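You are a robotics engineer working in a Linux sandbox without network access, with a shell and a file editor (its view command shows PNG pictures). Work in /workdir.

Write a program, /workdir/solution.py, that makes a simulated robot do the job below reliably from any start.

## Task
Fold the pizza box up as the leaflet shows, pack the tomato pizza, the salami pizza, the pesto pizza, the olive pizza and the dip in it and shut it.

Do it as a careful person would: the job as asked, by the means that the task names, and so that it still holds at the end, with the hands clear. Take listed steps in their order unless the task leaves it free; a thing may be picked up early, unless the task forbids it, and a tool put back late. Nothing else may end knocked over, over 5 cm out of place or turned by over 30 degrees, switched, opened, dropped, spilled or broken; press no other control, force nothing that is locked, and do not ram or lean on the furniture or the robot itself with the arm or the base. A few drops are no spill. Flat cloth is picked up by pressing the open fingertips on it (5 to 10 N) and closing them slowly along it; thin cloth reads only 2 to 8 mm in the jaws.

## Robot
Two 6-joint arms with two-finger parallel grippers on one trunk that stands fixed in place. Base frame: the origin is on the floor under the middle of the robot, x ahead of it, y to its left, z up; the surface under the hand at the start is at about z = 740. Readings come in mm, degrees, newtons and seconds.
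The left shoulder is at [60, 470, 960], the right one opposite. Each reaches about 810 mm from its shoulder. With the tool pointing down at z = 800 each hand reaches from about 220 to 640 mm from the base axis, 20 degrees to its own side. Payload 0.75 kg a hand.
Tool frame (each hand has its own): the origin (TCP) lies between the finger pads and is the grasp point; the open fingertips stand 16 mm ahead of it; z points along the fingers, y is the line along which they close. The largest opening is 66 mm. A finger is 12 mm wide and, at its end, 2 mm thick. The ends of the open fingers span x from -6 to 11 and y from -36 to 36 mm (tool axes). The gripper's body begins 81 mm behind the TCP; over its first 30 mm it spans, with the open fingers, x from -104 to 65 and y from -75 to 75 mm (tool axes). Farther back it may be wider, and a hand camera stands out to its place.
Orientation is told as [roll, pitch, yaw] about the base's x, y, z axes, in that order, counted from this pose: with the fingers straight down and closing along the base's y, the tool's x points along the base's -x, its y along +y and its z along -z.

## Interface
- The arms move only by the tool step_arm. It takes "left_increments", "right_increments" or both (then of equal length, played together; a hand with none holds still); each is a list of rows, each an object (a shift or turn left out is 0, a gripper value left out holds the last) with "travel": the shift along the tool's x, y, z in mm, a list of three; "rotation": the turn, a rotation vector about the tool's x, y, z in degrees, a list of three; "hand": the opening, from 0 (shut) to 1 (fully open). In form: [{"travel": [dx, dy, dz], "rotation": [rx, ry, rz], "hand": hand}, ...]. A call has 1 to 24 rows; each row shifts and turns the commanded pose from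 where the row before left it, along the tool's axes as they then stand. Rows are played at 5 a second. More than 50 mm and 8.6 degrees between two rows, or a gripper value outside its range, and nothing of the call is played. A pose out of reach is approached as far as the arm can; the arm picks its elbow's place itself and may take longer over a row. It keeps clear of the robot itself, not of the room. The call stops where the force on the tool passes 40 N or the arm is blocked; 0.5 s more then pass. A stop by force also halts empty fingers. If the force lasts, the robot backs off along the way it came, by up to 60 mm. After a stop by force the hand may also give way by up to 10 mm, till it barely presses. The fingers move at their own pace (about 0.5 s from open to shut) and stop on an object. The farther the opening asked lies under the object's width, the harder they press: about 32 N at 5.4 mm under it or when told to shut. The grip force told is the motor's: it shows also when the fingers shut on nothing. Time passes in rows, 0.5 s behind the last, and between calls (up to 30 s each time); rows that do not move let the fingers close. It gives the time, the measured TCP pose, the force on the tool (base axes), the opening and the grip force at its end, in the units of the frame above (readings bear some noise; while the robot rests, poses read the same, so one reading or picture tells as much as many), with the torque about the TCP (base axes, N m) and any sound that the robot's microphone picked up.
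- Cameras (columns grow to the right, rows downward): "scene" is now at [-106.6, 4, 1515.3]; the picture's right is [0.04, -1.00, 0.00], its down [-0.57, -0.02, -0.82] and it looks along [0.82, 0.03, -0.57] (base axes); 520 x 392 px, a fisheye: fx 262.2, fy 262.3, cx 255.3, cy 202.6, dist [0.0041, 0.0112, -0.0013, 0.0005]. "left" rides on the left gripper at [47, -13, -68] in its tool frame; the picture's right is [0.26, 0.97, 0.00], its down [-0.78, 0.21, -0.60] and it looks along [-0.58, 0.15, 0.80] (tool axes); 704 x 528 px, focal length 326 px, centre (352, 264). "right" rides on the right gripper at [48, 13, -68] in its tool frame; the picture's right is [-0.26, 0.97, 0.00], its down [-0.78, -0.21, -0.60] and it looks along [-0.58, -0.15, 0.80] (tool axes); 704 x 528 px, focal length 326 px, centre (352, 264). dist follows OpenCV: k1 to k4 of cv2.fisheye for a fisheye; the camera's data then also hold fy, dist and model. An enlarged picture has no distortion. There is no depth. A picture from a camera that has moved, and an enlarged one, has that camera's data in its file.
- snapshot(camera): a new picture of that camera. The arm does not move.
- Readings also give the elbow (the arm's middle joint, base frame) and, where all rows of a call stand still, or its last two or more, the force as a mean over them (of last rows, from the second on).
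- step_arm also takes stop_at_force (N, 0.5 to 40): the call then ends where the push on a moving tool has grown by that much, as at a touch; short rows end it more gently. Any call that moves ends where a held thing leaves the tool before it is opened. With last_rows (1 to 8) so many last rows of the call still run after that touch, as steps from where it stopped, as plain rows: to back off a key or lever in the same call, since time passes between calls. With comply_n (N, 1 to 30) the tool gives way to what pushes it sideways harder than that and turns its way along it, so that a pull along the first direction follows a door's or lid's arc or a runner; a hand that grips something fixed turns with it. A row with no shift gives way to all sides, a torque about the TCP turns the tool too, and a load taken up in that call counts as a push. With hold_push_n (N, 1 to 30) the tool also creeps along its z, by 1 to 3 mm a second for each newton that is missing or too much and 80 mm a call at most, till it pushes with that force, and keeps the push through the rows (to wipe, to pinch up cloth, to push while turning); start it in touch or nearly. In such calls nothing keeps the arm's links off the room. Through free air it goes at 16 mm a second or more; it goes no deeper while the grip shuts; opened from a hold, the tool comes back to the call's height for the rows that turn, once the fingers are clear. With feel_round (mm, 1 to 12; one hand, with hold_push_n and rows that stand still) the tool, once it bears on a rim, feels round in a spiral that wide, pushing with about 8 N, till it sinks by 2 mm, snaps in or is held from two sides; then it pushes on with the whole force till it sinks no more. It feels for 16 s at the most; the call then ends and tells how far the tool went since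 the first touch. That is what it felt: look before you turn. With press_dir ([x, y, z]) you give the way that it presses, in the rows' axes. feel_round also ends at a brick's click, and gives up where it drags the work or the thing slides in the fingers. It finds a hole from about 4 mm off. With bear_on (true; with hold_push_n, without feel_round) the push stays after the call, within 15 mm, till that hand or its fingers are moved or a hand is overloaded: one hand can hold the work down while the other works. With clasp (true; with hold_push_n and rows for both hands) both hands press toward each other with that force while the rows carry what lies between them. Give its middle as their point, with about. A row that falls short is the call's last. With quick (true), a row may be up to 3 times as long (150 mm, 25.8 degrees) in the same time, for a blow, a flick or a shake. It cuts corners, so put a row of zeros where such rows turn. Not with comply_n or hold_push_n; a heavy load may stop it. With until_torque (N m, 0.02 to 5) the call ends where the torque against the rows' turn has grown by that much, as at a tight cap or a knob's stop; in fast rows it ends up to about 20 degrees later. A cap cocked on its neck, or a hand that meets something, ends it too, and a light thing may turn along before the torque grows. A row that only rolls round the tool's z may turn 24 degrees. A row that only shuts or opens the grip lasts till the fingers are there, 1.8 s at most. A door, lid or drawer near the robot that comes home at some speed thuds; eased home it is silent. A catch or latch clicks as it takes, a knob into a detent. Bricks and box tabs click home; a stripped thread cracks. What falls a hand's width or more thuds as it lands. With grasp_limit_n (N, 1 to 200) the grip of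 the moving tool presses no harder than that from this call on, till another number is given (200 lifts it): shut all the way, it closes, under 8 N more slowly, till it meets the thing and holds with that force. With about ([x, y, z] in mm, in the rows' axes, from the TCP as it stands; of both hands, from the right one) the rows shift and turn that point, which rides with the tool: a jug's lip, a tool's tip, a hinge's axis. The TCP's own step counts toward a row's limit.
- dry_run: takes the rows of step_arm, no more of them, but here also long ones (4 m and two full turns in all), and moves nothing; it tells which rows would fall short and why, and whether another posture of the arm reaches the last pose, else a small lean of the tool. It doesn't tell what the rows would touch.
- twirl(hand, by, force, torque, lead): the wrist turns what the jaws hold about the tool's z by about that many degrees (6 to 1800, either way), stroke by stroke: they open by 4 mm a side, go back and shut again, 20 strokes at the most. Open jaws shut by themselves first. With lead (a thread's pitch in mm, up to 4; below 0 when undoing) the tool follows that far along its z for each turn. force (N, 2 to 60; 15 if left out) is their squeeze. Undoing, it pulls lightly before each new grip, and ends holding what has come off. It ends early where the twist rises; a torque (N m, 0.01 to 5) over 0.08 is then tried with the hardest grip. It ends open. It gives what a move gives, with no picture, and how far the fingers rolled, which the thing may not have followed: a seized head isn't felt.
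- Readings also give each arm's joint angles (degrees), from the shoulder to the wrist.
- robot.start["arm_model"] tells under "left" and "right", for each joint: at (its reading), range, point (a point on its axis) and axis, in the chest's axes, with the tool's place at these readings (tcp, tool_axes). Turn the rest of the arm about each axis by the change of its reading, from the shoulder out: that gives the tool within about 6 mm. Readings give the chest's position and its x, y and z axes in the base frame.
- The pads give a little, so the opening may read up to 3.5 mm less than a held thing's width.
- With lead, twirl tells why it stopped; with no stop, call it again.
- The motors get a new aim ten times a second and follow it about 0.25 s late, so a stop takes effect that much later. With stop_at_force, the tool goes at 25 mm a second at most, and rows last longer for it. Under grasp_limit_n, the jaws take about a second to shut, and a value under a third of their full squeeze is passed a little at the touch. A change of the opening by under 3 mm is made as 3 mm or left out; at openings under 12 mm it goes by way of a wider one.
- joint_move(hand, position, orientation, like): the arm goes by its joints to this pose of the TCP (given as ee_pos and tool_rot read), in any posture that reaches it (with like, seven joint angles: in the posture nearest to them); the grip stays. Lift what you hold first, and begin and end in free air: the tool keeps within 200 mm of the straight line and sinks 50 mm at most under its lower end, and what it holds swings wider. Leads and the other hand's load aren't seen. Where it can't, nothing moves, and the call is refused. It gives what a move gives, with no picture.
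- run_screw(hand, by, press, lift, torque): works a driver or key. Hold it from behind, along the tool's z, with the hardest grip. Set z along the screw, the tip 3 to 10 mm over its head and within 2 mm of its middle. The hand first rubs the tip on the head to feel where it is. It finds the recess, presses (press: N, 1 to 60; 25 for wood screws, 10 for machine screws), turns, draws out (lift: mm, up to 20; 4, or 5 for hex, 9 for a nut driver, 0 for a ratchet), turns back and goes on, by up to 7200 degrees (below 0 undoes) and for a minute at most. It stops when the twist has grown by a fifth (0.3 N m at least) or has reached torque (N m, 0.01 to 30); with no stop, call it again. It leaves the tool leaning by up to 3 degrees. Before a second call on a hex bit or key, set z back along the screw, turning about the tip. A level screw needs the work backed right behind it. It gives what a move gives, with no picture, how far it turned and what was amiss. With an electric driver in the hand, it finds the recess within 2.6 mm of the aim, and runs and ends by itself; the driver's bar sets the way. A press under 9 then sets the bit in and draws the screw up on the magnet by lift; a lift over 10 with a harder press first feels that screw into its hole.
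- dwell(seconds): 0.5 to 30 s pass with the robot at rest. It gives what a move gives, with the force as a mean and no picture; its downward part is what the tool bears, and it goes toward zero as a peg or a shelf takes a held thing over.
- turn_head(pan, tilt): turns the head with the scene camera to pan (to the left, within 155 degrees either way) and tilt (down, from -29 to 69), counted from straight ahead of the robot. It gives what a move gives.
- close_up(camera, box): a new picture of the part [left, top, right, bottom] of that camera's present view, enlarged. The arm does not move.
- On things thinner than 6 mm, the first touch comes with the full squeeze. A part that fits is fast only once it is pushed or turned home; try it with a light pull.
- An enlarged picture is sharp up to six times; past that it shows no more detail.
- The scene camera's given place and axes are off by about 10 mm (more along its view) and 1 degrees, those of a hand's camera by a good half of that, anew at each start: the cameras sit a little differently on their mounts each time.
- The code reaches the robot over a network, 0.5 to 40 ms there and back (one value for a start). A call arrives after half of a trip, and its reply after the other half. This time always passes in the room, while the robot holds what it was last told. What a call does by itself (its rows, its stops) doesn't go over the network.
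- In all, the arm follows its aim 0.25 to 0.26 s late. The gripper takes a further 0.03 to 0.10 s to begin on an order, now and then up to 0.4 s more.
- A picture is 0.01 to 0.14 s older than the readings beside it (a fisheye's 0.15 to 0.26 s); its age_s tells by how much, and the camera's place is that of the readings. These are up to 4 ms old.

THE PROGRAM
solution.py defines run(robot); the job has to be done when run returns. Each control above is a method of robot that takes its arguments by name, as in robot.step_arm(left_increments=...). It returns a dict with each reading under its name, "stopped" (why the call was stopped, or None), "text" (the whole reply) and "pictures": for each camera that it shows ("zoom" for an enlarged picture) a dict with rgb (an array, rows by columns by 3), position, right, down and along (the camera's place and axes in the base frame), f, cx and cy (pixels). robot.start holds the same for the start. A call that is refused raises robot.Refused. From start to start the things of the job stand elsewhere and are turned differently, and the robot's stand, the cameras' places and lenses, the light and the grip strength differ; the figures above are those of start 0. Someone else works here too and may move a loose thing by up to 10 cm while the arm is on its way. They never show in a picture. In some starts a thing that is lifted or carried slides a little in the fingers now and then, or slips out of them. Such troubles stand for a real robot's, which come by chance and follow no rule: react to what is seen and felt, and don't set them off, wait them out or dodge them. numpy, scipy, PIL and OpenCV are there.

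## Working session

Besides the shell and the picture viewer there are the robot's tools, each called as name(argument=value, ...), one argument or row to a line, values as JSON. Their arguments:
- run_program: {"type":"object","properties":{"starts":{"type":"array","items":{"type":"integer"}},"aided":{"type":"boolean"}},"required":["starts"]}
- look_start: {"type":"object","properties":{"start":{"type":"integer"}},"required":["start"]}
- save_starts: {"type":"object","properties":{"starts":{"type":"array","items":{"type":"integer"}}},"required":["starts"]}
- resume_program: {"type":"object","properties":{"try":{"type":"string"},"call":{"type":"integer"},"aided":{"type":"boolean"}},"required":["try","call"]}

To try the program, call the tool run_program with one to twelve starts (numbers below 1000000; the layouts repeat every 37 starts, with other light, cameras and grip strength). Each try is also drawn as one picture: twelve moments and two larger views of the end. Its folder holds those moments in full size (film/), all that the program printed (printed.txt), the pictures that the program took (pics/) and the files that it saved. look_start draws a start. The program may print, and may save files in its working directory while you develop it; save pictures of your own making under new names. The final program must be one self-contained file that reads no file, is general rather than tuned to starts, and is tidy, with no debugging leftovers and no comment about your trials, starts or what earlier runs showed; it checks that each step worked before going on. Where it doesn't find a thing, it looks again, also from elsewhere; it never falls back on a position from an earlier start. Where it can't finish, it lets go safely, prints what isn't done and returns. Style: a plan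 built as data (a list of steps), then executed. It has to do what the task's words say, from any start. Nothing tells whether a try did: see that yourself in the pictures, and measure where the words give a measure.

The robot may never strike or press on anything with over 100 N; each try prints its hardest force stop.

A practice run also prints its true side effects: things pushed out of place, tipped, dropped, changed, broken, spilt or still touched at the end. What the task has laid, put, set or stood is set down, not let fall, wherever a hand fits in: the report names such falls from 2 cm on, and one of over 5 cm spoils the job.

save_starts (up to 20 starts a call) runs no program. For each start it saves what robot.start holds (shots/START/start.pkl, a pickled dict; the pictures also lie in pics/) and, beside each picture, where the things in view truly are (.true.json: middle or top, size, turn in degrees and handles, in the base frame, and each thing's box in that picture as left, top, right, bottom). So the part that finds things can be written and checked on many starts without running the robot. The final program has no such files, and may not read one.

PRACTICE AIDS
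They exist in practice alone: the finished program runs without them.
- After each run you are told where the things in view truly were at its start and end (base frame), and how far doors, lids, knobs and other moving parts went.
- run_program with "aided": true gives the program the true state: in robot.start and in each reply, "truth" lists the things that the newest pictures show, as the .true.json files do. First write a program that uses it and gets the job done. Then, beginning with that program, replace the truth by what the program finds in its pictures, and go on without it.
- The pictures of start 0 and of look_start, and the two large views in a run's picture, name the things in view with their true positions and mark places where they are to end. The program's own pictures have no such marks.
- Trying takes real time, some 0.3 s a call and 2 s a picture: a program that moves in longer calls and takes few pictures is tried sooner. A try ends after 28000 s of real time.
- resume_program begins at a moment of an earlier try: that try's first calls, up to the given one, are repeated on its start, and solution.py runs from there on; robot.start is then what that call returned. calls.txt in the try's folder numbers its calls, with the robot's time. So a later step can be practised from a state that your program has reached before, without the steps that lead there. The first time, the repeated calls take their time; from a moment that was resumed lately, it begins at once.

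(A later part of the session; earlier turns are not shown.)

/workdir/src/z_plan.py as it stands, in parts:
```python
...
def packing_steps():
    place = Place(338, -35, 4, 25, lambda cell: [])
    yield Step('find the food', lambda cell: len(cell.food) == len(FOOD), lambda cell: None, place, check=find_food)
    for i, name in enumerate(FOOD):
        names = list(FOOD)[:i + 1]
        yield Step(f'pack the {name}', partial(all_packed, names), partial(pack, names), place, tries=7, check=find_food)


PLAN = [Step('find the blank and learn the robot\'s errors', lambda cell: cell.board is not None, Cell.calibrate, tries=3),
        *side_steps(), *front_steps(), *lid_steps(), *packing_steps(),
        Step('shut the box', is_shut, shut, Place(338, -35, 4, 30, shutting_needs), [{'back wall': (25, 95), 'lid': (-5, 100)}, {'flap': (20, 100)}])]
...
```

```bash
cd /workdir; cat build.py; ls; cat dev_footer.py 2>/dev/null || ls src
```

```text
#!/usr/bin/env python3
"""build.py final | build.py [stop=NAME] [resume=RUN:START:CALL] [hook=FILE]"""
import sys,glob,re
opt=dict(a.split('=',1) if '=' in a else (a,1) for a in sys.argv[1:])
parts=[re.sub(r'^from [a-z]_\w+ import \*\n','',open(f).read(),flags=re.M).strip('\n') for f in sorted(glob.glob('/workdir/src/*.py'))]
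s='\n\n\n'.join(parts)+'\n'
if 'final' not in opt:
    ck=None
    if 'resume' in opt:
        r,st,c=opt['resume'].split(':'); ck=glob.glob(f'/workdir/runs/{int(r):03d}_start{st}/ck_{c}.pkl')[0]; print(ck)
    s+=open('/workdir/dev/footer.py').read()+f"STOP_AT = {opt.get('stop')!r}\nRESUME = {ck!r}\nMAX_TRIES = {opt.get('tries', 9)}\n"
    if 'hook' in opt: s+=open(opt['hook']).read()
open('/workdir/solution.py','w').write(s); compile(s,'solution.py','exec'); print(len(s.split('\n')),'lines')
ah.pkl
ah.py
ah2.py
ah3.py
build.py
cal0.pkl
cal0b.pkl
cal1.py
cal2.py
cal3.py
cal4.py
ck
design.py
dev
e1.py
e10.py
e11.py
e12.py
e2.py
e3.py
e4.py
e5.py
e6.py
e7.py
e8.py
e9.py
ed.py
fd.py
fin.py
fr.py
fr2.py
geo.py
gv.py
hook_food.py
hook_id.py
hook_lean.py
hook_stuck.py
hook_tuckfail.py
last.sh
lay.py
lg.sh
lib0.py
m.png
m10.png
m11.png
m2.png
m9.png
mock.py
mont.py
mosaic.npy
pics
poses20.npy
rect.py
runs
scan.py
sh.sh
shots
solution.py
src
src_bak_113
st.py
start0
summ.py
sv.py
t1.py
t10.py
t11.py
t12.py
t13.py
t14.py
t15.py
t16.py
t17.py
t18.py
t19.py
t2.py
t20.py
t21.py
t22.py
t23.py
t24.py
t25.py
t26.py
t27.py
t28.py
t29.py
t3.py
t30.py
t31.py
t32.py
t33.py
t34.py
t35.py
t36.py
t37.py
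t38.py
t4.py
t5.py
t6.py
t7.py
t8.py
t9.py
vt.py
a_geometry.py
b_servo.py
c_vision.py
d_cell.py
e_folding.py
f_lid.py
g_packing.py
h_shutting.py
z_plan.py
```

```bash
cd /workdir; cat dev/footer.py; cat hook_food.py; cat ed.py
```

```text
# ======================= development only
import pickle as _pk, time as _time, traceback as _tb
np.set_printoptions(precision=1, suppress=True, linewidth=220)
_D = dict(n=0, truth={}, log=None, t0=_time.time(), step=0)
_NAMES = {'far side': 'right side', 'near side': 'left side', 'far front ear': 'right front ear', 'near front ear': 'left front ear',
          'far back ear': 'right back ear', 'near back ear': 'left back ear', 'far wing': 'right lid wing', 'near wing': 'left lid wing', 'flap': 'lid flap'}
_ab = lambda n: n[0] + 'wg' if n.endswith('wing') else ''.join(w[0] for w in n.split()) if ' ' in n else n
def LOG(*a):
    print(_D['n'], *a, file=_D['log'], flush=True)
def _true(name):
    if name == 'back wall' and 'lid' in _D['truth'] and 'pizza box' in _D['truth']:
        b, l = _D['truth']['pizza box'], _D['truth']['lid']; p = rz(-b['yaw']) @ np.subtract(l['centre'], b['centre'])
        return atand(p[2], p[1] - 91.5) - atand(86.65 * sind(l['now']), 50 + 86.65 * cosd(l['now']))
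    t = _D['truth'].get(_NAMES.get(name, name)); return t['now'] if t and 'now' in t else np.nan
def _state(all=False):
    out = []
    for n in CREASES:
        v = _true(n)
        if np.isfinite(v) and (abs(v - _D.setdefault('last', {}).get(n, 0)) > 0.8 or (all and abs(v) > 0.8)): out.append(f'{_ab(n)}={v:.0f}'); _D['last'][n] = v
    b = _D['truth'].get('pizza box')
    if b:
        key = (*b['centre'], b['yaw'], b['tilt'])
        if key != _D.get('lastbox') or all: out.append('box' + ','.join(f'{x:.0f}' for x in key))
        _D['lastbox'] = key
    for n in ('tomato pizza', 'salami pizza', 'pesto pizza', 'olive pizza', 'dip'):
        b = _D['truth'].get(n)
        if b:
            key = (*b['centre'], b['yaw'], b['tilt'])
            if key != _D.get('last' + n, key): out.append(n[:3] + ','.join(f'{x:.0f}' for x in key))
            _D['last' + n] = key
    return ' '.join(out)
_call = Body.call
def _logged_call(self, name, **kw):
    _D['n'] += 1
    try: r = _call(self, name, **kw)
    except Trouble as t: LOG(name, 'REFUSED', str(t)[:200]); raise
    for t in r.get('truth') or []: _D['truth'][t['name'].replace('pizza box ', '')] = t
    if name in ('step_arm', 'dwell'):
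        hands = [h for h in SIDE if h + '_increments' in kw]
        who = [f.name for f in _tb.extract_stack()[:-1] if f.name not in ('play', 'move', 'move_both', 'call', 'wait', '<lambda>')][-1]
        LOG(who, *[f"{h[0]}:e{self.arms[h].error()} F{self.arms[h].force.round()} w{self.arms[h].width} g{self.arms[h].squeeze}" for h in hands], _state(),
            *[x[:160] for x in r['text'].split('\n') if x.startswith('heard')], (r['stopped'] or '')[:120])
    return r
Body.call = _logged_call
_look = Cell.look
def _logged_look(self, watched=(), hands=()):
    fit = _look(self, watched, hands); b = _D['truth'].get('pizza box'); B = self.box.frame
    d = f"d{B[:2, 3] - b['centre'][:2]} {yaw_of(B) - b['yaw']:.1f}" if b else ''
    names = [n for g in watched for n in g]
    LOG('LOOK', f'{B[:3, 3]} {yaw_of(B):.1f}', d, f'm{fit.matched.sum()}/{fit.missing.sum():.0f} rms{fit.rms:.2f}',
        *[f'{_ab(n)}={self.box.angles[n]:.1f}({_true(n):.0f})' for n in CREASES if n in names or abs(self.box.angles[n] - _true(n)) > 2.5])
    return fit
Cell.look = _logged_look
Cell.__getstate__ = lambda self: {k: v for k, v in self.__dict__.items() if k != 'robot'}
_attempt = attempt
def attempt(cell, step):
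    i = [s.name for s in PLAN].index(step.name)
    arms = {h: a.__dict__ for h, a in cell.arms.items()}
    state = {k: v for k, v in cell.__dict__.items() if k not in ('robot', 'arms', 'box')}
    _pk.dump((i, _D['n'], {k: v for k, v in _D.items() if k != 'log'}, state, arms, cell.box.__dict__), open(f"ck_{_D['n']}.pkl", 'wb'))
    if step.name.startswith(STOP_AT or '#'): raise Trouble('stop here')
    n0 = _D['n']; LOG('==== ATTEMPT', step.name, _state(True))
    _attempt(cell, step)
    names = [n for g in step.watch for n in g]
    LOG('==== RESULT', n0, step.name[:24], *[f'{_ab(n)}={cell.box.angles[n]:.0f}({_true(n):.0f})' for n in names], 'ok' if step.done(cell) else '', f"t{_time.time() - _D['t0']:.0f}")
def run(robot):
    _D['log'] = open('log.txt', 'w'); cell, first = Cell(robot), 0
    for t in robot.start.get('truth') or []: _D['truth'][t['name'].replace('pizza box ', '')] = t
    if RESUME:
        first, _, d, state, arms, box = _pk.load(open(RESUME, 'rb')); _D.update(d); cell.__dict__.update(state); cell.box.__dict__.update(box)
        for h in arms: cell.arms[h].__dict__.update(arms[h])
        _D['t0'] = _time.time()
    to_do = [s._replace(tries=min(s.tries, MAX_TRIES)) if s.name.startswith(("roll", "raise the back", "fold the flap", "shut", "pack")) else s for s in PLAN[first:]]
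    try:
        HOOK(cell)
        while to_do and carry_out(cell, to_do[0]): to_do.pop(0)
    except Trouble as trouble: print(f'{to_do[0].name}: {trouble}')
    except Exception: print(_tb.format_exc()[-900:])
    LOG('END', _state(True))
    import resource; print('MB', resource.getrusage(0).ru_maxrss // 1024, 'calls', _D['n'], 'first not done:', to_do[0].name if to_do else None)
def HOOK(cell): pass
_as_held = as_held
def as_held(cell, food, grip, gripped):
    g = _as_held(cell, food, grip, gripped); LOG('HELD', grip.hand[0], f'face{grip.face} lean{grip.lean} dx{g.x - grip.x:.1f} dz{g.z - grip.z:.1f}', 'unseen' if g is grip else ''); return g
def HOOK(cell):
    for hand, arm in cell.arms.items():
        cell.regain_track(hand)
        arm.mount = inv(arm.reading) @ stated_camera(cell.call('snapshot', camera=hand)['pictures'][hand])
    cell.withdraw(*SIDE, to=PARKED)
    cell.box = cell.sight_blank()
    edges = cell.box.edges()
    views = [cell.head_view(edges[part]) for part in (EDGE_POINTS[:, 1] < 100, EDGE_POINTS[:, 1] > 60)]
    seen = Fit(views, cell.box, (0.7, 0.7, 2, 30, 30, 15), radii=(10, 6, 4, 3, 2, 1.5, 1.5))
    b = _D['truth']['pizza box']; cell.box = Box(on_table(*b['centre'][:2], b['yaw']))
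    cell.head_mount = inv(views[0].camera) @ cell.box.frame @ inv(seen.box.frame) @ views[0].camera
    table = cell.table_view(); cell.board = find_board(table); e, s, r, l = cell.board
    V = [table, cell.head_view([[e + s * y + dx, y, BOARD] for y in (r, l) for dx in (0, 150)])]
    V += [cell.head_view([[e + s * y + dx, y, BOARD] for y in ys for dx in (0, 90)]) for ys in ((r, (r + l) / 2 + 40), ((r + l) / 2 - 40, l))]
    for v in V: v.fields = {}
    _pk.dump(([v.__dict__ for v in V], cell.board, _D['truth'], cell.box.frame), open('food.pkl', 'wb'))
    raise Trouble('data')
def sub(f,a,b):
    f='/workdir/src/'+[n for n in __import__('os').listdir('/workdir/src') if n.startswith(f) and n.endswith('.py')][0]
    s=open(f).read(); assert s.count(a)==1,(f,a[:60],s.count(a)); open(f,'w').write(s.replace(a,b))
def cut(f,a,b,new):
    """replace from the start of a up to the start of b (None: the end)"""
    f='/workdir/src/'+[n for n in __import__('os').listdir('/workdir/src') if n.startswith(f) and n.endswith('.py')][0]
    s=open(f).read(); assert s.count(a)==1,(f,a[:60],s.count(a)); i=s.index(a); j=len(s) if b is None else s.index(b,i)
    open(f,'w').write(s[:i]+new+s[j:])
```

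```bash
cd /workdir; cat src/e_folding.py
```

```text
from d_cell import *


# ---------------------------------------------------------------------------- holding and moving the box

def touch_poses(cell, hand, spots, leans, frames, beside=()):
    """A map from a place of the box to a pose in which the shut fingers rest on flat card.

    It takes the first spot that has room, also for the other hand in the poses `beside` it.
    """
    def pose_at(spot, R, frame):
        return tool_at(R, apply(frame, [*spot, 3]), low_tip(R))

    def merit(at):
        T = at(cell.box.frame)
        gaps = [hands_apart(hand, T, 0, P, 2) - 10 for P in beside]
        return min(cell.clearance(hand, up(T, 12), 0), cell.ease(hand, list(map(at, frames)), 0), *gaps, 7)

    flat = [spot for spot in spots if cell.box.distance(apply(cell.box.frame, [[*spot, 1.5]]))[0] < 0]
    return max((partial(pose_at, spot, leaning(hand, lean, yaw)) for spot in flat for yaw in (0, 90, -90) for lean in leans), key=merit)


def landing(cell, hand, T, push):
    """Rows that bring the fingertips down on T and press."""
    return line(cell.arms[hand].goal, [up(T, 14)]) + [Row(up(T, 7)), Row(up(T, 2))] + [Row(T, None, -push * EZ)] * 2


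def pin(cell, hand, spots, lean, beside=()):
    """The shut fingers hold the box down."""
    at = touch_poses(cell, hand, spots, (lean, lean - 12, lean + 10), [cell.box.frame], beside)
    cell.travel(hand, up(at(cell.box.frame), 90), 0)
    cell.confirm()
    cell.play({hand: landing(cell, hand, at(cell.box.frame), 18)})


def unpin(cell, hand):
    T = cell.arms[hand].tool()
    cell.move(hand, [up(T, 8), up(T, 80)])


def drag(cell, goal):
    """Both hands press on the card with their fingertips, far apart, and slide it. The one that goes farther presses harder."""
    at = {}
    for hand, along in (('right', (-172, -118, -60, -20)), ('left', (210, 170))):
        at[hand] = touch_poses(cell, hand, [(u, v) for v in along for u in (0, 35, 65)], (15, 3), [cell.box.frame, goal])
        cell.travel(hand, up(at[hand](cell.box.frame), 70), 0)
    cell.confirm()
    start = cell.box.frame
    ways = {hand: at[hand](goal)[:3, 3] - at[hand](start)[:3, 3] for hand in at}
    longest = max(map(norm, ways.values())) + 1
    loads = {hand: 10 + 6 * norm(way) / longest for hand, way in ways.items()}
    cell.play({hand: landing(cell, hand, at[hand](start), loads[hand]) for hand in at})
    landed = {hand: shift(*cell.arms[hand].error()) for hand in at}
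    pushes = {hand: loads[hand] * (0.45 * way / max(norm(way), 6) - EZ) for hand, way in ways.items()}
    shares = span(0, 1, 12 / longest)[1:]
    for _ in range(2):
        cell.play({hand: [Row(landed[hand] @ at[hand](between(start, goal, t)), None, pushes[hand]) for t in shares] for hand in at})
        lags = {hand: np.clip(-cell.arms[hand].error(), -5, 5) * [1, 1, 0] for hand in at}
        if max(map(norm, lags.values())) < 2.5:
            break
        pushes, shares = {hand: pushes[hand] + lags[hand] for hand in at}, [1, 1]
    cell.slid_to(goal)
    cell.move_both({hand: [up(cell.arms[hand].tool(), dz) for dz in (6, 70)] for hand in at})


def slide_by_side(cell, goal):
    """The right hand takes a side wall and slides the box. The double front wall would work loose in a grip."""
    grips = [tool_at(leaning('right', 10, 90), [u, -30, 35]) for u in (-86.5, 86.5)]
    grip = max(grips, key=lambda grip: min(cell.ease('right', [frame @ grip for frame in (cell.box.frame, goal)], 24), 15))
    cell.travel('right', up(cell.box.frame @ grip, 60), 24)
    cell.confirm()
    start = cell.box.frame
    cell.move('right', [start @ grip], within=2)
    cell.play({'right': [Row(start @ grip, 0)]}, squeeze=22)
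    if not 1 < cell.arms['right'].width < 9:
        raise Trouble('the side wall is not in the fingers')
    shares = np.linspace(0, 1, steps_between(start, goal, 10, 2) + 1)[1:]
    cell.play({'right': [Row(between(start, goal, t) @ grip, 0, -EZ) for t in shares]}, squeeze=22, carrying=True)
    cell.slid_to(goal)
    cell.play({'right': [Row(goal @ grip, 20, ZERO)] * 2 + line(goal @ grip, [up(goal @ grip, 60)])}, squeeze=200)


# Where the box should lie for a step: the x, y and yaw liked best, how far from that y will do, and the poses needed there.
Place = namedtuple('Place', 'x y yaw leeway needs')


def room(cell, needs, frame):
    """How much the card and the hands have to spare once the box is slid to this frame."""
    move = frame @ inv(cell.box.frame)
    card = apply(move, cell.box.edges())
    spare = cell.free_space(card[card[:, 0] > 400]).min(initial=99) - 1
    if locked(cell):
        spare = min(spare, card[:, 0].min() - DECK_X - 10)
    return spare if spare < -8 else min([spare] + [cell.ease(hand, [move @ T for T in poses], width) for hand, poses, width in needs])


def roomy_frame(cell, place, needs):
    """The frame nearest to the place that leaves room enough, or else the most."""
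    offsets = product(range(-72, 41, 4), (0, -20, 20), (0, 3, -3, 6, -6, 9, 12, 15))
    best, goal = -np.inf, None
    for dx, dy, turn in sorted(offsets, key=lambda d: norm(np.multiply(d, [1, 0.7, 2]))):
        frame = on_table(place.x + dx, place.y + dy, place.yaw + turn)
        spare = room(cell, needs, frame)
        if spare > best + 0.5:
            best, goal = spare, frame
        if best > 8:
            break
    return goal


def put_in_place(cell, place):
    """Slides the box until the hands have room for the step."""
    for _ in range(3):
        needs, here = place.needs(cell), cell.box.frame
        near = abs(here[1, 3] - place.y) < place.leeway and -12 < yaw_of(here) - place.yaw < 18
        spare = room(cell, needs, here)
        if near and spare >= 0:
            return
        goal = roomy_frame(cell, place, needs)
        if (near and spare > room(cell, needs, goal) - 3) or steps_between(here, goal, 4, 2) == 1:
            return
        (slide_by_side if locked(cell) else drag)(cell, goal)
        cell.withdraw(*SIDE)
        cell.look(hands=SIDE)


# ---------------------------------------------------------------------------- folding card that lies on the table

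def rest_after(top):
    """The angle that a crease keeps after it has been folded this far."""
    return 0.65 * (top - 12)


def overbend(cell, name, first, goal, most=178):
    """How far to fold a crease: `first`, and on a later go as much farther as the last one fell short."""
    top = cell.notes[name] + (goal - cell.box.angles[name]) / 0.65 if name in cell.notes else first
    return float(np.clip(top, first, most))


# A crease as one hand works it: the creases that add up to its angle, its place (u, v) and outward direction on the box,
# the panel's length, the opening that pries it, which way the tool's y points, and the length of a narrow strip at its root.
Hinge = namedtuple('Hinge', 'creases hand u v heading length bite sense strip')
FAR_SIDE = Hinge(('far side',), 'right', 86.5, -30, 0, 50, 59, -1, 0)
NEAR_SIDE = Hinge(('near side',), 'right', -86.5, -70, 180, 50, 59, 1, 0)
INNER_WALL = Hinge(('wall top', 'inner wall'), 'right', 0, -141.8, -90, 54.6, 62, -1, 6.6)
FRONT_WALL = Hinge(('front wall',), 'right', 0, -91.7, -90, 0, 0, -1, 0)
FLAP = Hinge(('flap',), 'left', 0, 314.8, 90, 41.5, 54.5, 1, 0)
MOST_ROLL = 42  # a fingertip that is pressed on at a flatter slant can wedge itself in the card


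def angle_of(hinge, cell):
    return sum(cell.box.angles[name] for name in hinge.creases)


class Fold:
    """One hand astride a crease. One fingertip pins the card behind it, the other lifts the panel as the hand rolls over.

    Its frame lies on the table under the crease, with x pointing out along the flat panel.
    """

    def __init__(self, cell, hinge):
        self.cell, self.hinge, self.hand, self.arm = cell, hinge, hinge.hand, cell.arms[hinge.hand]
        self.angle, self.sunk = angle_of(hinge, cell), 0.0

    def frame(self):
        return self.cell.box.frame @ pose(rz(self.hinge.heading), [self.hinge.u, self.hinge.v, 0])

    def axes(self, roll, aside=0):
        return ry(-roll) @ rx(aside) @ axes(-EZ, self.hinge.sense * EX)

    def by_lifter(self, roll, width, x, z, aside=0):
        """The pose with the lifting fingertip x beyond the flat panel's edge and z over the table."""
        R = self.axes(roll, aside)
        return self.frame() @ tool_at(R, [self.hinge.length + x, 0, z], low_tip(R, self.hinge.sense * width / 2))

    def by_pin(self, behind, roll, width, z=3.5):
        """The pose with the pinning fingertip this far behind the crease."""
        R = self.axes(roll)
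        z += 1.5 * max(sind(roll), 0) + self.sunk
        return self.frame() @ tool_at(R, [-behind, 0, z], low_tip(R, -self.hinge.sense * width / 2))

    def push(self, inward, down):
        return self.frame()[:3, :3] @ [-inward, 0, -down]

    def play(self, rows, squeeze=None):
        self.cell.play({self.hand: rows}, squeeze)

    def outer_face(self, behind, angle, share=1.0):
        """A point of the panel's outer face, seen from the pinning fingertip."""
        strip = self.hinge.strip
        return [behind, -1.5] + strip * ray(angle / 2) + (share * self.hinge.length - strip) * ray(angle) + 1.5 * ray(angle - 90)

    def opening(self, behind, angle, roll):
        """The opening that holds the panel at this angle."""
        edge, normal = self.outer_face(behind, angle), ray(angle - 90)
        width = edge @ ray(roll) - 0.087 * (edge @ ray(roll + 90))
        if angle > roll + 60:
            width = max(width, edge @ normal / (ray(roll) @ normal))
        return min(width, OPEN)

    def feel_card(self, behind, roll):
        """The card's height is where the pinning fingertip has come to rest."""
        tip = TIP - [0, self.hinge.sense * self.arm.width / 2, 0]
        dz = apply(self.arm.tool(), tip)[2] - apply(self.by_pin(behind, roll, self.arm.width), tip)[2]
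        self.sunk += dz
        self.arm.aimed = self.arm.joints(up(self.arm.goal, dz))

    def bear_down(self, behind, roll):
        self.feel_card(behind, roll)
        self.play([Row(self.by_pin(behind, roll, self.arm.width), None, self.push(1, 23))])
        self.feel_card(behind, roll)

    def come_down(self, behind, roll, width):
        self.cell.travel(self.hand, self.by_pin(behind, roll, width, 70), width)
        self.cell.confirm(self.hand)
        self.cell.move(self.hand, [self.by_pin(behind, roll, width, 9)], within=1.5)
        self.play([Row(self.by_pin(behind, roll, width, 4)), Row(self.by_pin(behind, roll, width), None, self.push(0, 8))])

    def hold(self, seconds):
        """The longer a crease is held, the less it springs back."""
        self.play([Row(self.arm.goal)])
        self.cell.wait(seconds)

    def let_go(self, behind, roll, width):
        """The pinning finger eases off before the jaws open, and they are told late, for they are quicker than the arm."""
        path = [(roll, w) for w in span(width, OPEN, 8)] + [(r, OPEN) for r in span(roll, 20, 7)[1:]]
        jaws = [None, None] + [w for _, w in path[1:]]
        self.play([Row(self.by_pin(behind, r, w), jaw, self.push(0, 4)) for (r, w), jaw in zip(path, jaws)], squeeze=200)
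        self.cell.move(self.hand, [up(self.arm.tool(), 6), back(self.arm.tool(), 70)])

    def roll_edge(self, behind, rolls, per_call, least):
        """With the panel's cut edge pressed against the lifting finger, the hand rolls about the pinning fingertip."""
        for i in range(0, len(rolls), per_call):
            part = rolls[i:i + per_call]
            self.play([Row(self.by_pin(behind, r, self.arm.width), self.arm.width - 7, self.push(2, 23)) for r in part], squeeze=11)
            self.feel_card(behind, part[-1])
            if self.arm.width < least or (self.arm.squeeze < 2 and i > per_call):
                break
        else:
            self.hold(3)
        self.let_go(behind, part[-1], self.arm.width)

    def pry(self):
        """Gets a panel off the table: a fingertip is set on the table beside its edge and bites on it."""
        shut, wide = self.hinge.bite, min(self.hinge.bite + 7, OPEN)
        tilt, bite = -atand(5, wide), -atand(3, shut)
        self.cell.travel(self.hand, self.by_lifter(tilt, wide, 4, 45), wide)
        self.cell.confirm(self.hand)
        self.cell.move(self.hand, [self.by_lifter(tilt, wide, 4, 6)], mm=12, within=1.5)
        rows = [Row(self.by_lifter(tilt, wide, x, z), None, self.push(0, f)) for x, z, f in ((4, 2, 0), (4, 0.5, 1), (1.5, 0.5, 2), (-1.5, 0.5, 2))]
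        rows += [Row(self.by_lifter(tilt, w, -1.5, 0.5), w, self.push(1, 3)) for w in span(wide, shut, 3)[1:]]
        self.play(rows + [Row(self.by_lifter(bite, shut, -1.5, 0.5), None, self.push(1, f)) for f in (4, 8)], squeeze=11)
        T = inv(self.frame()) @ self.arm.tool()
        behind = -apply(T, low_tip(T, -self.hinge.sense * self.arm.width / 2))[0]
        self.bear_down(behind, bite)
        self.roll_edge(behind, [bite, -1, *range(2, 40, 3)], 2, self.hinge.length - 6)

    def lift_edge(self):
        """Takes a panel that already stands off the table farther up by its edge."""
        width = self.opening(8, self.angle, 0)
        self.come_down(8, 0, min(width + 8, OPEN))
        self.bear_down(8, 0)
        self.play([Row(self.by_pin(8, 0, w), w, self.push(1, 23)) for w in span(self.arm.width, width + 1, 4)[1:]], squeeze=11)
        self.feel_card(8, 0)
        self.roll_edge(8, list(span(0, MOST_ROLL, 4)), 3, 0.6 * self.hinge.length)

    def stroke(self, behind, roll_at, top, seconds):
        """The lifting finger pushes the panel's face over to `top`, while the hand rolls as `roll_at` tells."""
        path = [(roll_at(a), self.opening(behind, a, roll_at(a))) for a in span(self.angle - 3, top, 6)]
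        roll, width = path[0]
        self.come_down(behind, roll, min(width + 8, OPEN))
        self.feel_card(behind, roll)
        path = [(roll, w) for w in span(min(width + 8, OPEN), width, 8)[1:]] + path
        jaws = [None] + [w for _, w in path]
        rows = [(r, w, jaw) for (r, w), jaw in zip(path + path[-1:], jaws)]
        for i in range(0, len(rows), 4):
            self.play([Row(self.by_pin(behind, r, w), jaw, self.push(0, 20)) for r, w, jaw in rows[i:i + 4]], squeeze=200)
            self.feel_card(behind, rows[i:i + 4][-1][0])
        self.hold(seconds)
        self.let_go(behind, *path[-1])

    def sweep(self):
        """A stroke that keeps the fingertip at the panel's edge, for a panel that still leans far out."""
        height = max(self.outer_face(9, self.angle - 3)[1], 0)

        def roll_at(angle):
            edge = self.outer_face(9, angle)
            return min(atand(edge[1], edge[0]) - np.degrees(np.arcsin(min(height / norm(edge), 0.9))), MOST_ROLL)

        self.stroke(9, roll_at, min(self.angle + 76, 120), 4)

    def pressing_point(self):
        return min(46, 60 - self.outer_face(0, max(self.angle, 55))[0])

    def press(self, top):
        """A stroke that lays the standing panel far over the floor. At its end the hand rolls back, so that friction holds the card."""
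        def roll_at(angle):
            return min(0.9 * (angle - self.angle + 3), np.interp(angle, [132, 160], [MOST_ROLL, 29]))

        self.stroke(self.pressing_point(), roll_at, top, 7)


def lift_panel(hinge, cell):
    """One go at raising a panel from the table, in the way that suits its angle."""
    fold = Fold(cell, hinge)
    (fold.pry if fold.angle < 8 else fold.lift_edge if fold.angle < 41 else fold.sweep)()


def lifting_needs(hinge, cell):
    fold = Fold(cell, hinge)
    lowest = fold.by_lifter(-4.5, OPEN, 3, 0.5) if fold.angle < 8 else fold.by_pin(8, 0, OPEN)
    return [(hinge.hand, [lowest, fold.by_pin(9, 20, OPEN)], OPEN), (hinge.hand, [fold.by_pin(9, MOST_ROLL, 45)], 45)]


def square_side(hinge, cell):
    """A side that still leans far out leaves the pinning finger too short a lever for the whole way."""
    fold, name = Fold(cell, hinge), hinge.creases[0]
    if fold.angle < 73:
        return fold.press(138)
    top = overbend(cell, name, 158, 90, 168)
    fold.press(top)
    cell.notes[name] = top


def squaring_needs(hinge, cell):
    fold = Fold(cell, hinge)
    behind = fold.pressing_point()
    return [(hinge.hand, [fold.by_pin(behind, 0, OPEN), fold.by_pin(behind, 20, OPEN)], OPEN), (hinge.hand, [fold.by_pin(behind, MOST_ROLL, 20)], 20)]


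# ---------------------------------------------------------------------------- folding card that stands free

def bend(cell, hand, at, name, top, squeeze):
    """Takes a panel by its faces, turns it to `top` or till it is stopped, and goes back with it. at(angle) is the tool's pose."""
    def check_grip():
        if not 1 < arm.width < 9:
            raise Trouble(f'the {name} is not in the fingers')

    arm, now = cell.arms[hand], cell.box.angles[name]
    cell.travel(hand, back(at(now), 50), 24)
    cell.move(hand, [at(now)], within=1.5)
    cell.play({hand: [Row(at(now), 0)]}, squeeze)
    check_grip()
    try:
        cell.play({hand: [Row(at(a)) for a in span(now, top, 7)[1:]]}, squeeze)
    except Trouble:
        top = min(span(now, top, 3), key=lambda a: norm(twist_of(inv(at(a)) @ arm.tool())))
    rest = max(rest_after(top), now)
    cell.box = cell.box.folded({name: rest})
    check_grip()
    cell.wait(6)
    cell.play({hand: [Row(at(a)) for a in span(top, rest, 7)[1:]] + [Row(at(rest), 18)] * 3}, squeeze=200)
    cell.move(hand, [back(at(rest), 50)])
    cell.felt = [name]


def easiest(cell, hand, options, angles):
    """Of several maps from an angle to the tool's pose, the one that leaves the most to spare."""
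    return max(options, key=lambda at: min(cell.ease(hand, [back(at(angles[0]), 50), *map(at, angles)], 24), 12))


def ear_poses(cell, side, end):
    """The hand for an ear, and its poses as it holds the ear from above."""
    hand, name = 'right' if end == 'front' else 'left', f'{side} {end} ear'
    su, sv = 1 if side == 'far' else -1, -1 if end == 'front' else 1
    now, wall = cell.box.angles[name], cell.box.angles[side + ' side']

    def at(grip, angle):
        return cell.box.folded({name: angle, side + ' side': np.interp(angle, [now, now + 30], [wall, min(wall, 89)])}).panels()[name] @ grip

    grips = [tool_at(axes(-su * EX, face * EZ), [su * 122.5, sv * 130.3, 1.5]) for face in (1, -1)]
    return hand, easiest(cell, hand, [partial(at, grip) for grip in grips], span(now, 155, 30))


def ear_needs(side, end, cell):
    hand, at = ear_poses(cell, side, end)
    return [(hand, [at(a) for a in span(cell.box.angles[f'{side} {end} ear'], 155, 45)], 10)]


def fold_ear(side, end, cell):
    name = f'{side} {end} ear'
    hand, at = ear_poses(cell, side, end)
    top = overbend(cell, name, 152, 90.5, 165)
    spots = [(0, 60), (0, 80)] if end == 'front' else [(0, -30), (0, -50), (40, -40), (-40, -40)]
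    pin(cell, OTHER[hand], spots, 25, [at(angle) for angle in span(cell.box.angles[name], top, 30)])
    bend(cell, hand, at, name, top, 20)
    cell.notes[name] = top
    unpin(cell, OTHER[hand])


# ---------------------------------------------------------------------------- the double front wall

def inner_wall_point(front, bent, r):
    """The inner wall's outer face, r from its crease, in the frame of the front wall's crease.

    Of the angle by which it is bent, the stiff crease before the wall's top takes little, till the ears lever it over.
    """
    top = np.interp(bent, [18, 70, 150, 180], [0, 19, 25, 55])
    return [0, 1.5] + 50.1 * ray(front) + 6.6 * ray(front + top) + r * ray(front + bent) + 1.5 * ray(front + bent - 90)


def raising_needs(cell):
    fold = Fold(cell, FRONT_WALL)
    return [('right', [fold.by_lifter(-48, OPEN, 118, 15), fold.by_lifter(-48, OPEN, 30, 70)], OPEN)]


def raise_front_wall(cell):
    """A fingertip goes under the lifted inner wall and carries it up, and the front wall with it."""
    fold, bent = Fold(cell, FRONT_WALL), angle_of(INNER_WALL, cell) + 3
    at = partial(fold.by_lifter, -48, OPEN)
    pin(cell, 'left', [(0, 50)], 22)
    cell.travel('right', at(118, 70), OPEN)
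    cell.move('right', [at(118, 15), at(112, 5)], mm=12, within=1.5)
    cell.move('right', [at(86, 4)], mm=8)
    points = [inner_wall_point(a, bent, 22 + 6 * max(1 - a / 30, 0)) for a in span(0, 92, 6)]
    for i in range(0, len(points), 4):
        fold.play([Row(at(*p), None, fold.push(2, 0)) for p in points[i:i + 4]])
    cell.wait(3)
    cell.move('right', [at(30, 70), at(100, 40), at(125, 70)])
    cell.box = cell.box.folded({'front wall': 48})
    unpin(cell, 'left')


ROLLING = FRONT_WALL._replace(u=-42)
ON_RIDGE = tool_at(leaning('left', 62), [50, -87, 56.5], (2.5, 5.5, 8.5))


def astride(cell, inner, outer, aside=0):
    """The row that has one fingertip at `inner` and the other as near to `outer` as the hand's opening and tilt allow."""
    tilt = float(np.clip(atand(inner[1] - outer[1], max(outer[0] - inner[0], 1)), -2, 47))
    width = min((outer[0] - inner[0]) / cosd(tilt), OPEN)
    return Row(Fold(cell, ROLLING).by_lifter(-tilt, width, *(inner + width * ray(-tilt)), aside), width, ZERO)


def pushing_up(cell, front, bent):
    """The front wall is pushed up by the inner wall while that is nearly straight, and else by its own face."""
    if bent < 70:
        return astride(cell, inner_wall_point(front, bent + 4, 35), [np.interp(front, [34, 70, 90], [112, 72, 25]), 36])
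    outer = [0, 1.5] + 36 * ray(front) + 2 * ray(front - 90)
    return astride(cell, outer + OPEN * ray(133), outer)


def rolling(cell, bent):
    """One fingertip bears on the inner wall and the other backs the standing front wall."""
    outside = np.interp(bent, [27, 55, 90, 150], [25, 8, 3, 1.5])
    return astride(cell, inner_wall_point(90, bent, 32), [outside, 36], np.interp(bent, [120, 175], [0, 25]))


def rolling_needs(cell):
    rows = [pushing_up(cell, 35, 25)] + [rolling(cell, bent) for bent in (30, 90, 130, 180)]
    return [('right', [row.pose for row in rows], 40), ('left', [cell.box.frame @ ON_RIDGE], 0)]


def locked(cell):
    """Both tabs have clicked and the wall has stayed up."""
    return cell.clicks >= 2 and cell.box.angles['front wall'] > 84


def press_tabs(cell, clamp):
    """The left hand bears on the wall's top, while the right holds both walls together and strokes them downward."""
    ridge, way = cell.box.frame @ ON_RIDGE, cell.box.frame[:3, :3] @ [0, 0.12, -1]
    cell.travel('left', up(ridge, 25), 0)
    cell.move('left', [up(ridge, 7)], within=1.5)
    for push in (22, 26, 28, 28):
        cell.play({'left': [Row(ridge, None, 10 * way)] * 2})
        cell.play({'right': [Row(clamp, 0, -4 * EZ)] * 4}, squeeze=26)
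        cell.play({'right': [Row(clamp, 0, -6 * EZ)] * 2}, squeeze=8)
        cell.play({'left': [Row(ridge, None, push * way)] * 2})
        cell.play({'right': [Row(up(clamp, -dz), 0, -9 * EZ) for dz in span(2, 13, 1.5)]}, squeeze=8)
        cell.wait(2)
        if cell.clicks >= 2:
            break
        cell.play({'left': [Row(ridge, None, 10 * way)], 'right': [Row(up(clamp, -dz), 14, ZERO) for dz in (13, 13, 6, 0)]}, squeeze=200)
    cell.play({'left': [Row(ridge, None, 12 * way)]})


def lock_front_wall(cell):
    """Rolls the inner wall over the ears and presses its tabs into their slots. If they don't take, it is let up gently."""
    def roll(rows):
        for i in range(0, len(rows), 5):
            cell.play({'right': rows[i:i + 5]}, squeeze=15)

    front, bent = cell.box.angles['front wall'], angle_of(INNER_WALL, cell)
    if front < 84:
        cell.clicks = 0
    pin(cell, 'left', [(-30, 50)], 22)
    rows = [pushing_up(cell, angle, bent) for angle in span(min(front, 90) - 14, 90, 6)]
    rows += [rolling(cell, angle) for angle in span(min(bent + 4, 65), 180, 6)]
    clamp = rows[-1].pose
    cell.travel('right', back(rows[0].pose, 55), rows[0].width)
    cell.move('right', [rows[0].pose])
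    roll(rows[1:] + [Row(clamp, 0, -4 * EZ)] * 2)
    if cell.arms['right'].width > 22:
        raise Trouble('the inner wall has not gone down')
    cell.box = cell.box.folded({'front wall': 90, 'wall top': 83, 'inner wall': 97})
    unpin(cell, 'left')
    press_tabs(cell, clamp)
    if cell.clicks >= 2:
        cell.felt = INNER_WALL.creases
        cell.play({'right': [Row(up(clamp, -10), 26, ZERO)] * 3}, squeeze=200)
    else:
        roll([rolling(cell, angle) for angle in span(170, 90, 8)] + [pushing_up(cell, angle, 90) for angle in span(90, 35, 8)])
    cell.move('right', [back(cell.arms['right'].goal, 70)])
    unpin(cell, 'left')
```

```bash
cd /workdir; cp -r src src_bak_114; cat > hook_packonly.py <<'EOF'
PLAN[:] = [PLAN[0], *packing_steps()]
EOF
./build.py hook=hook_packonly.py
```

```text
2356 lines
```

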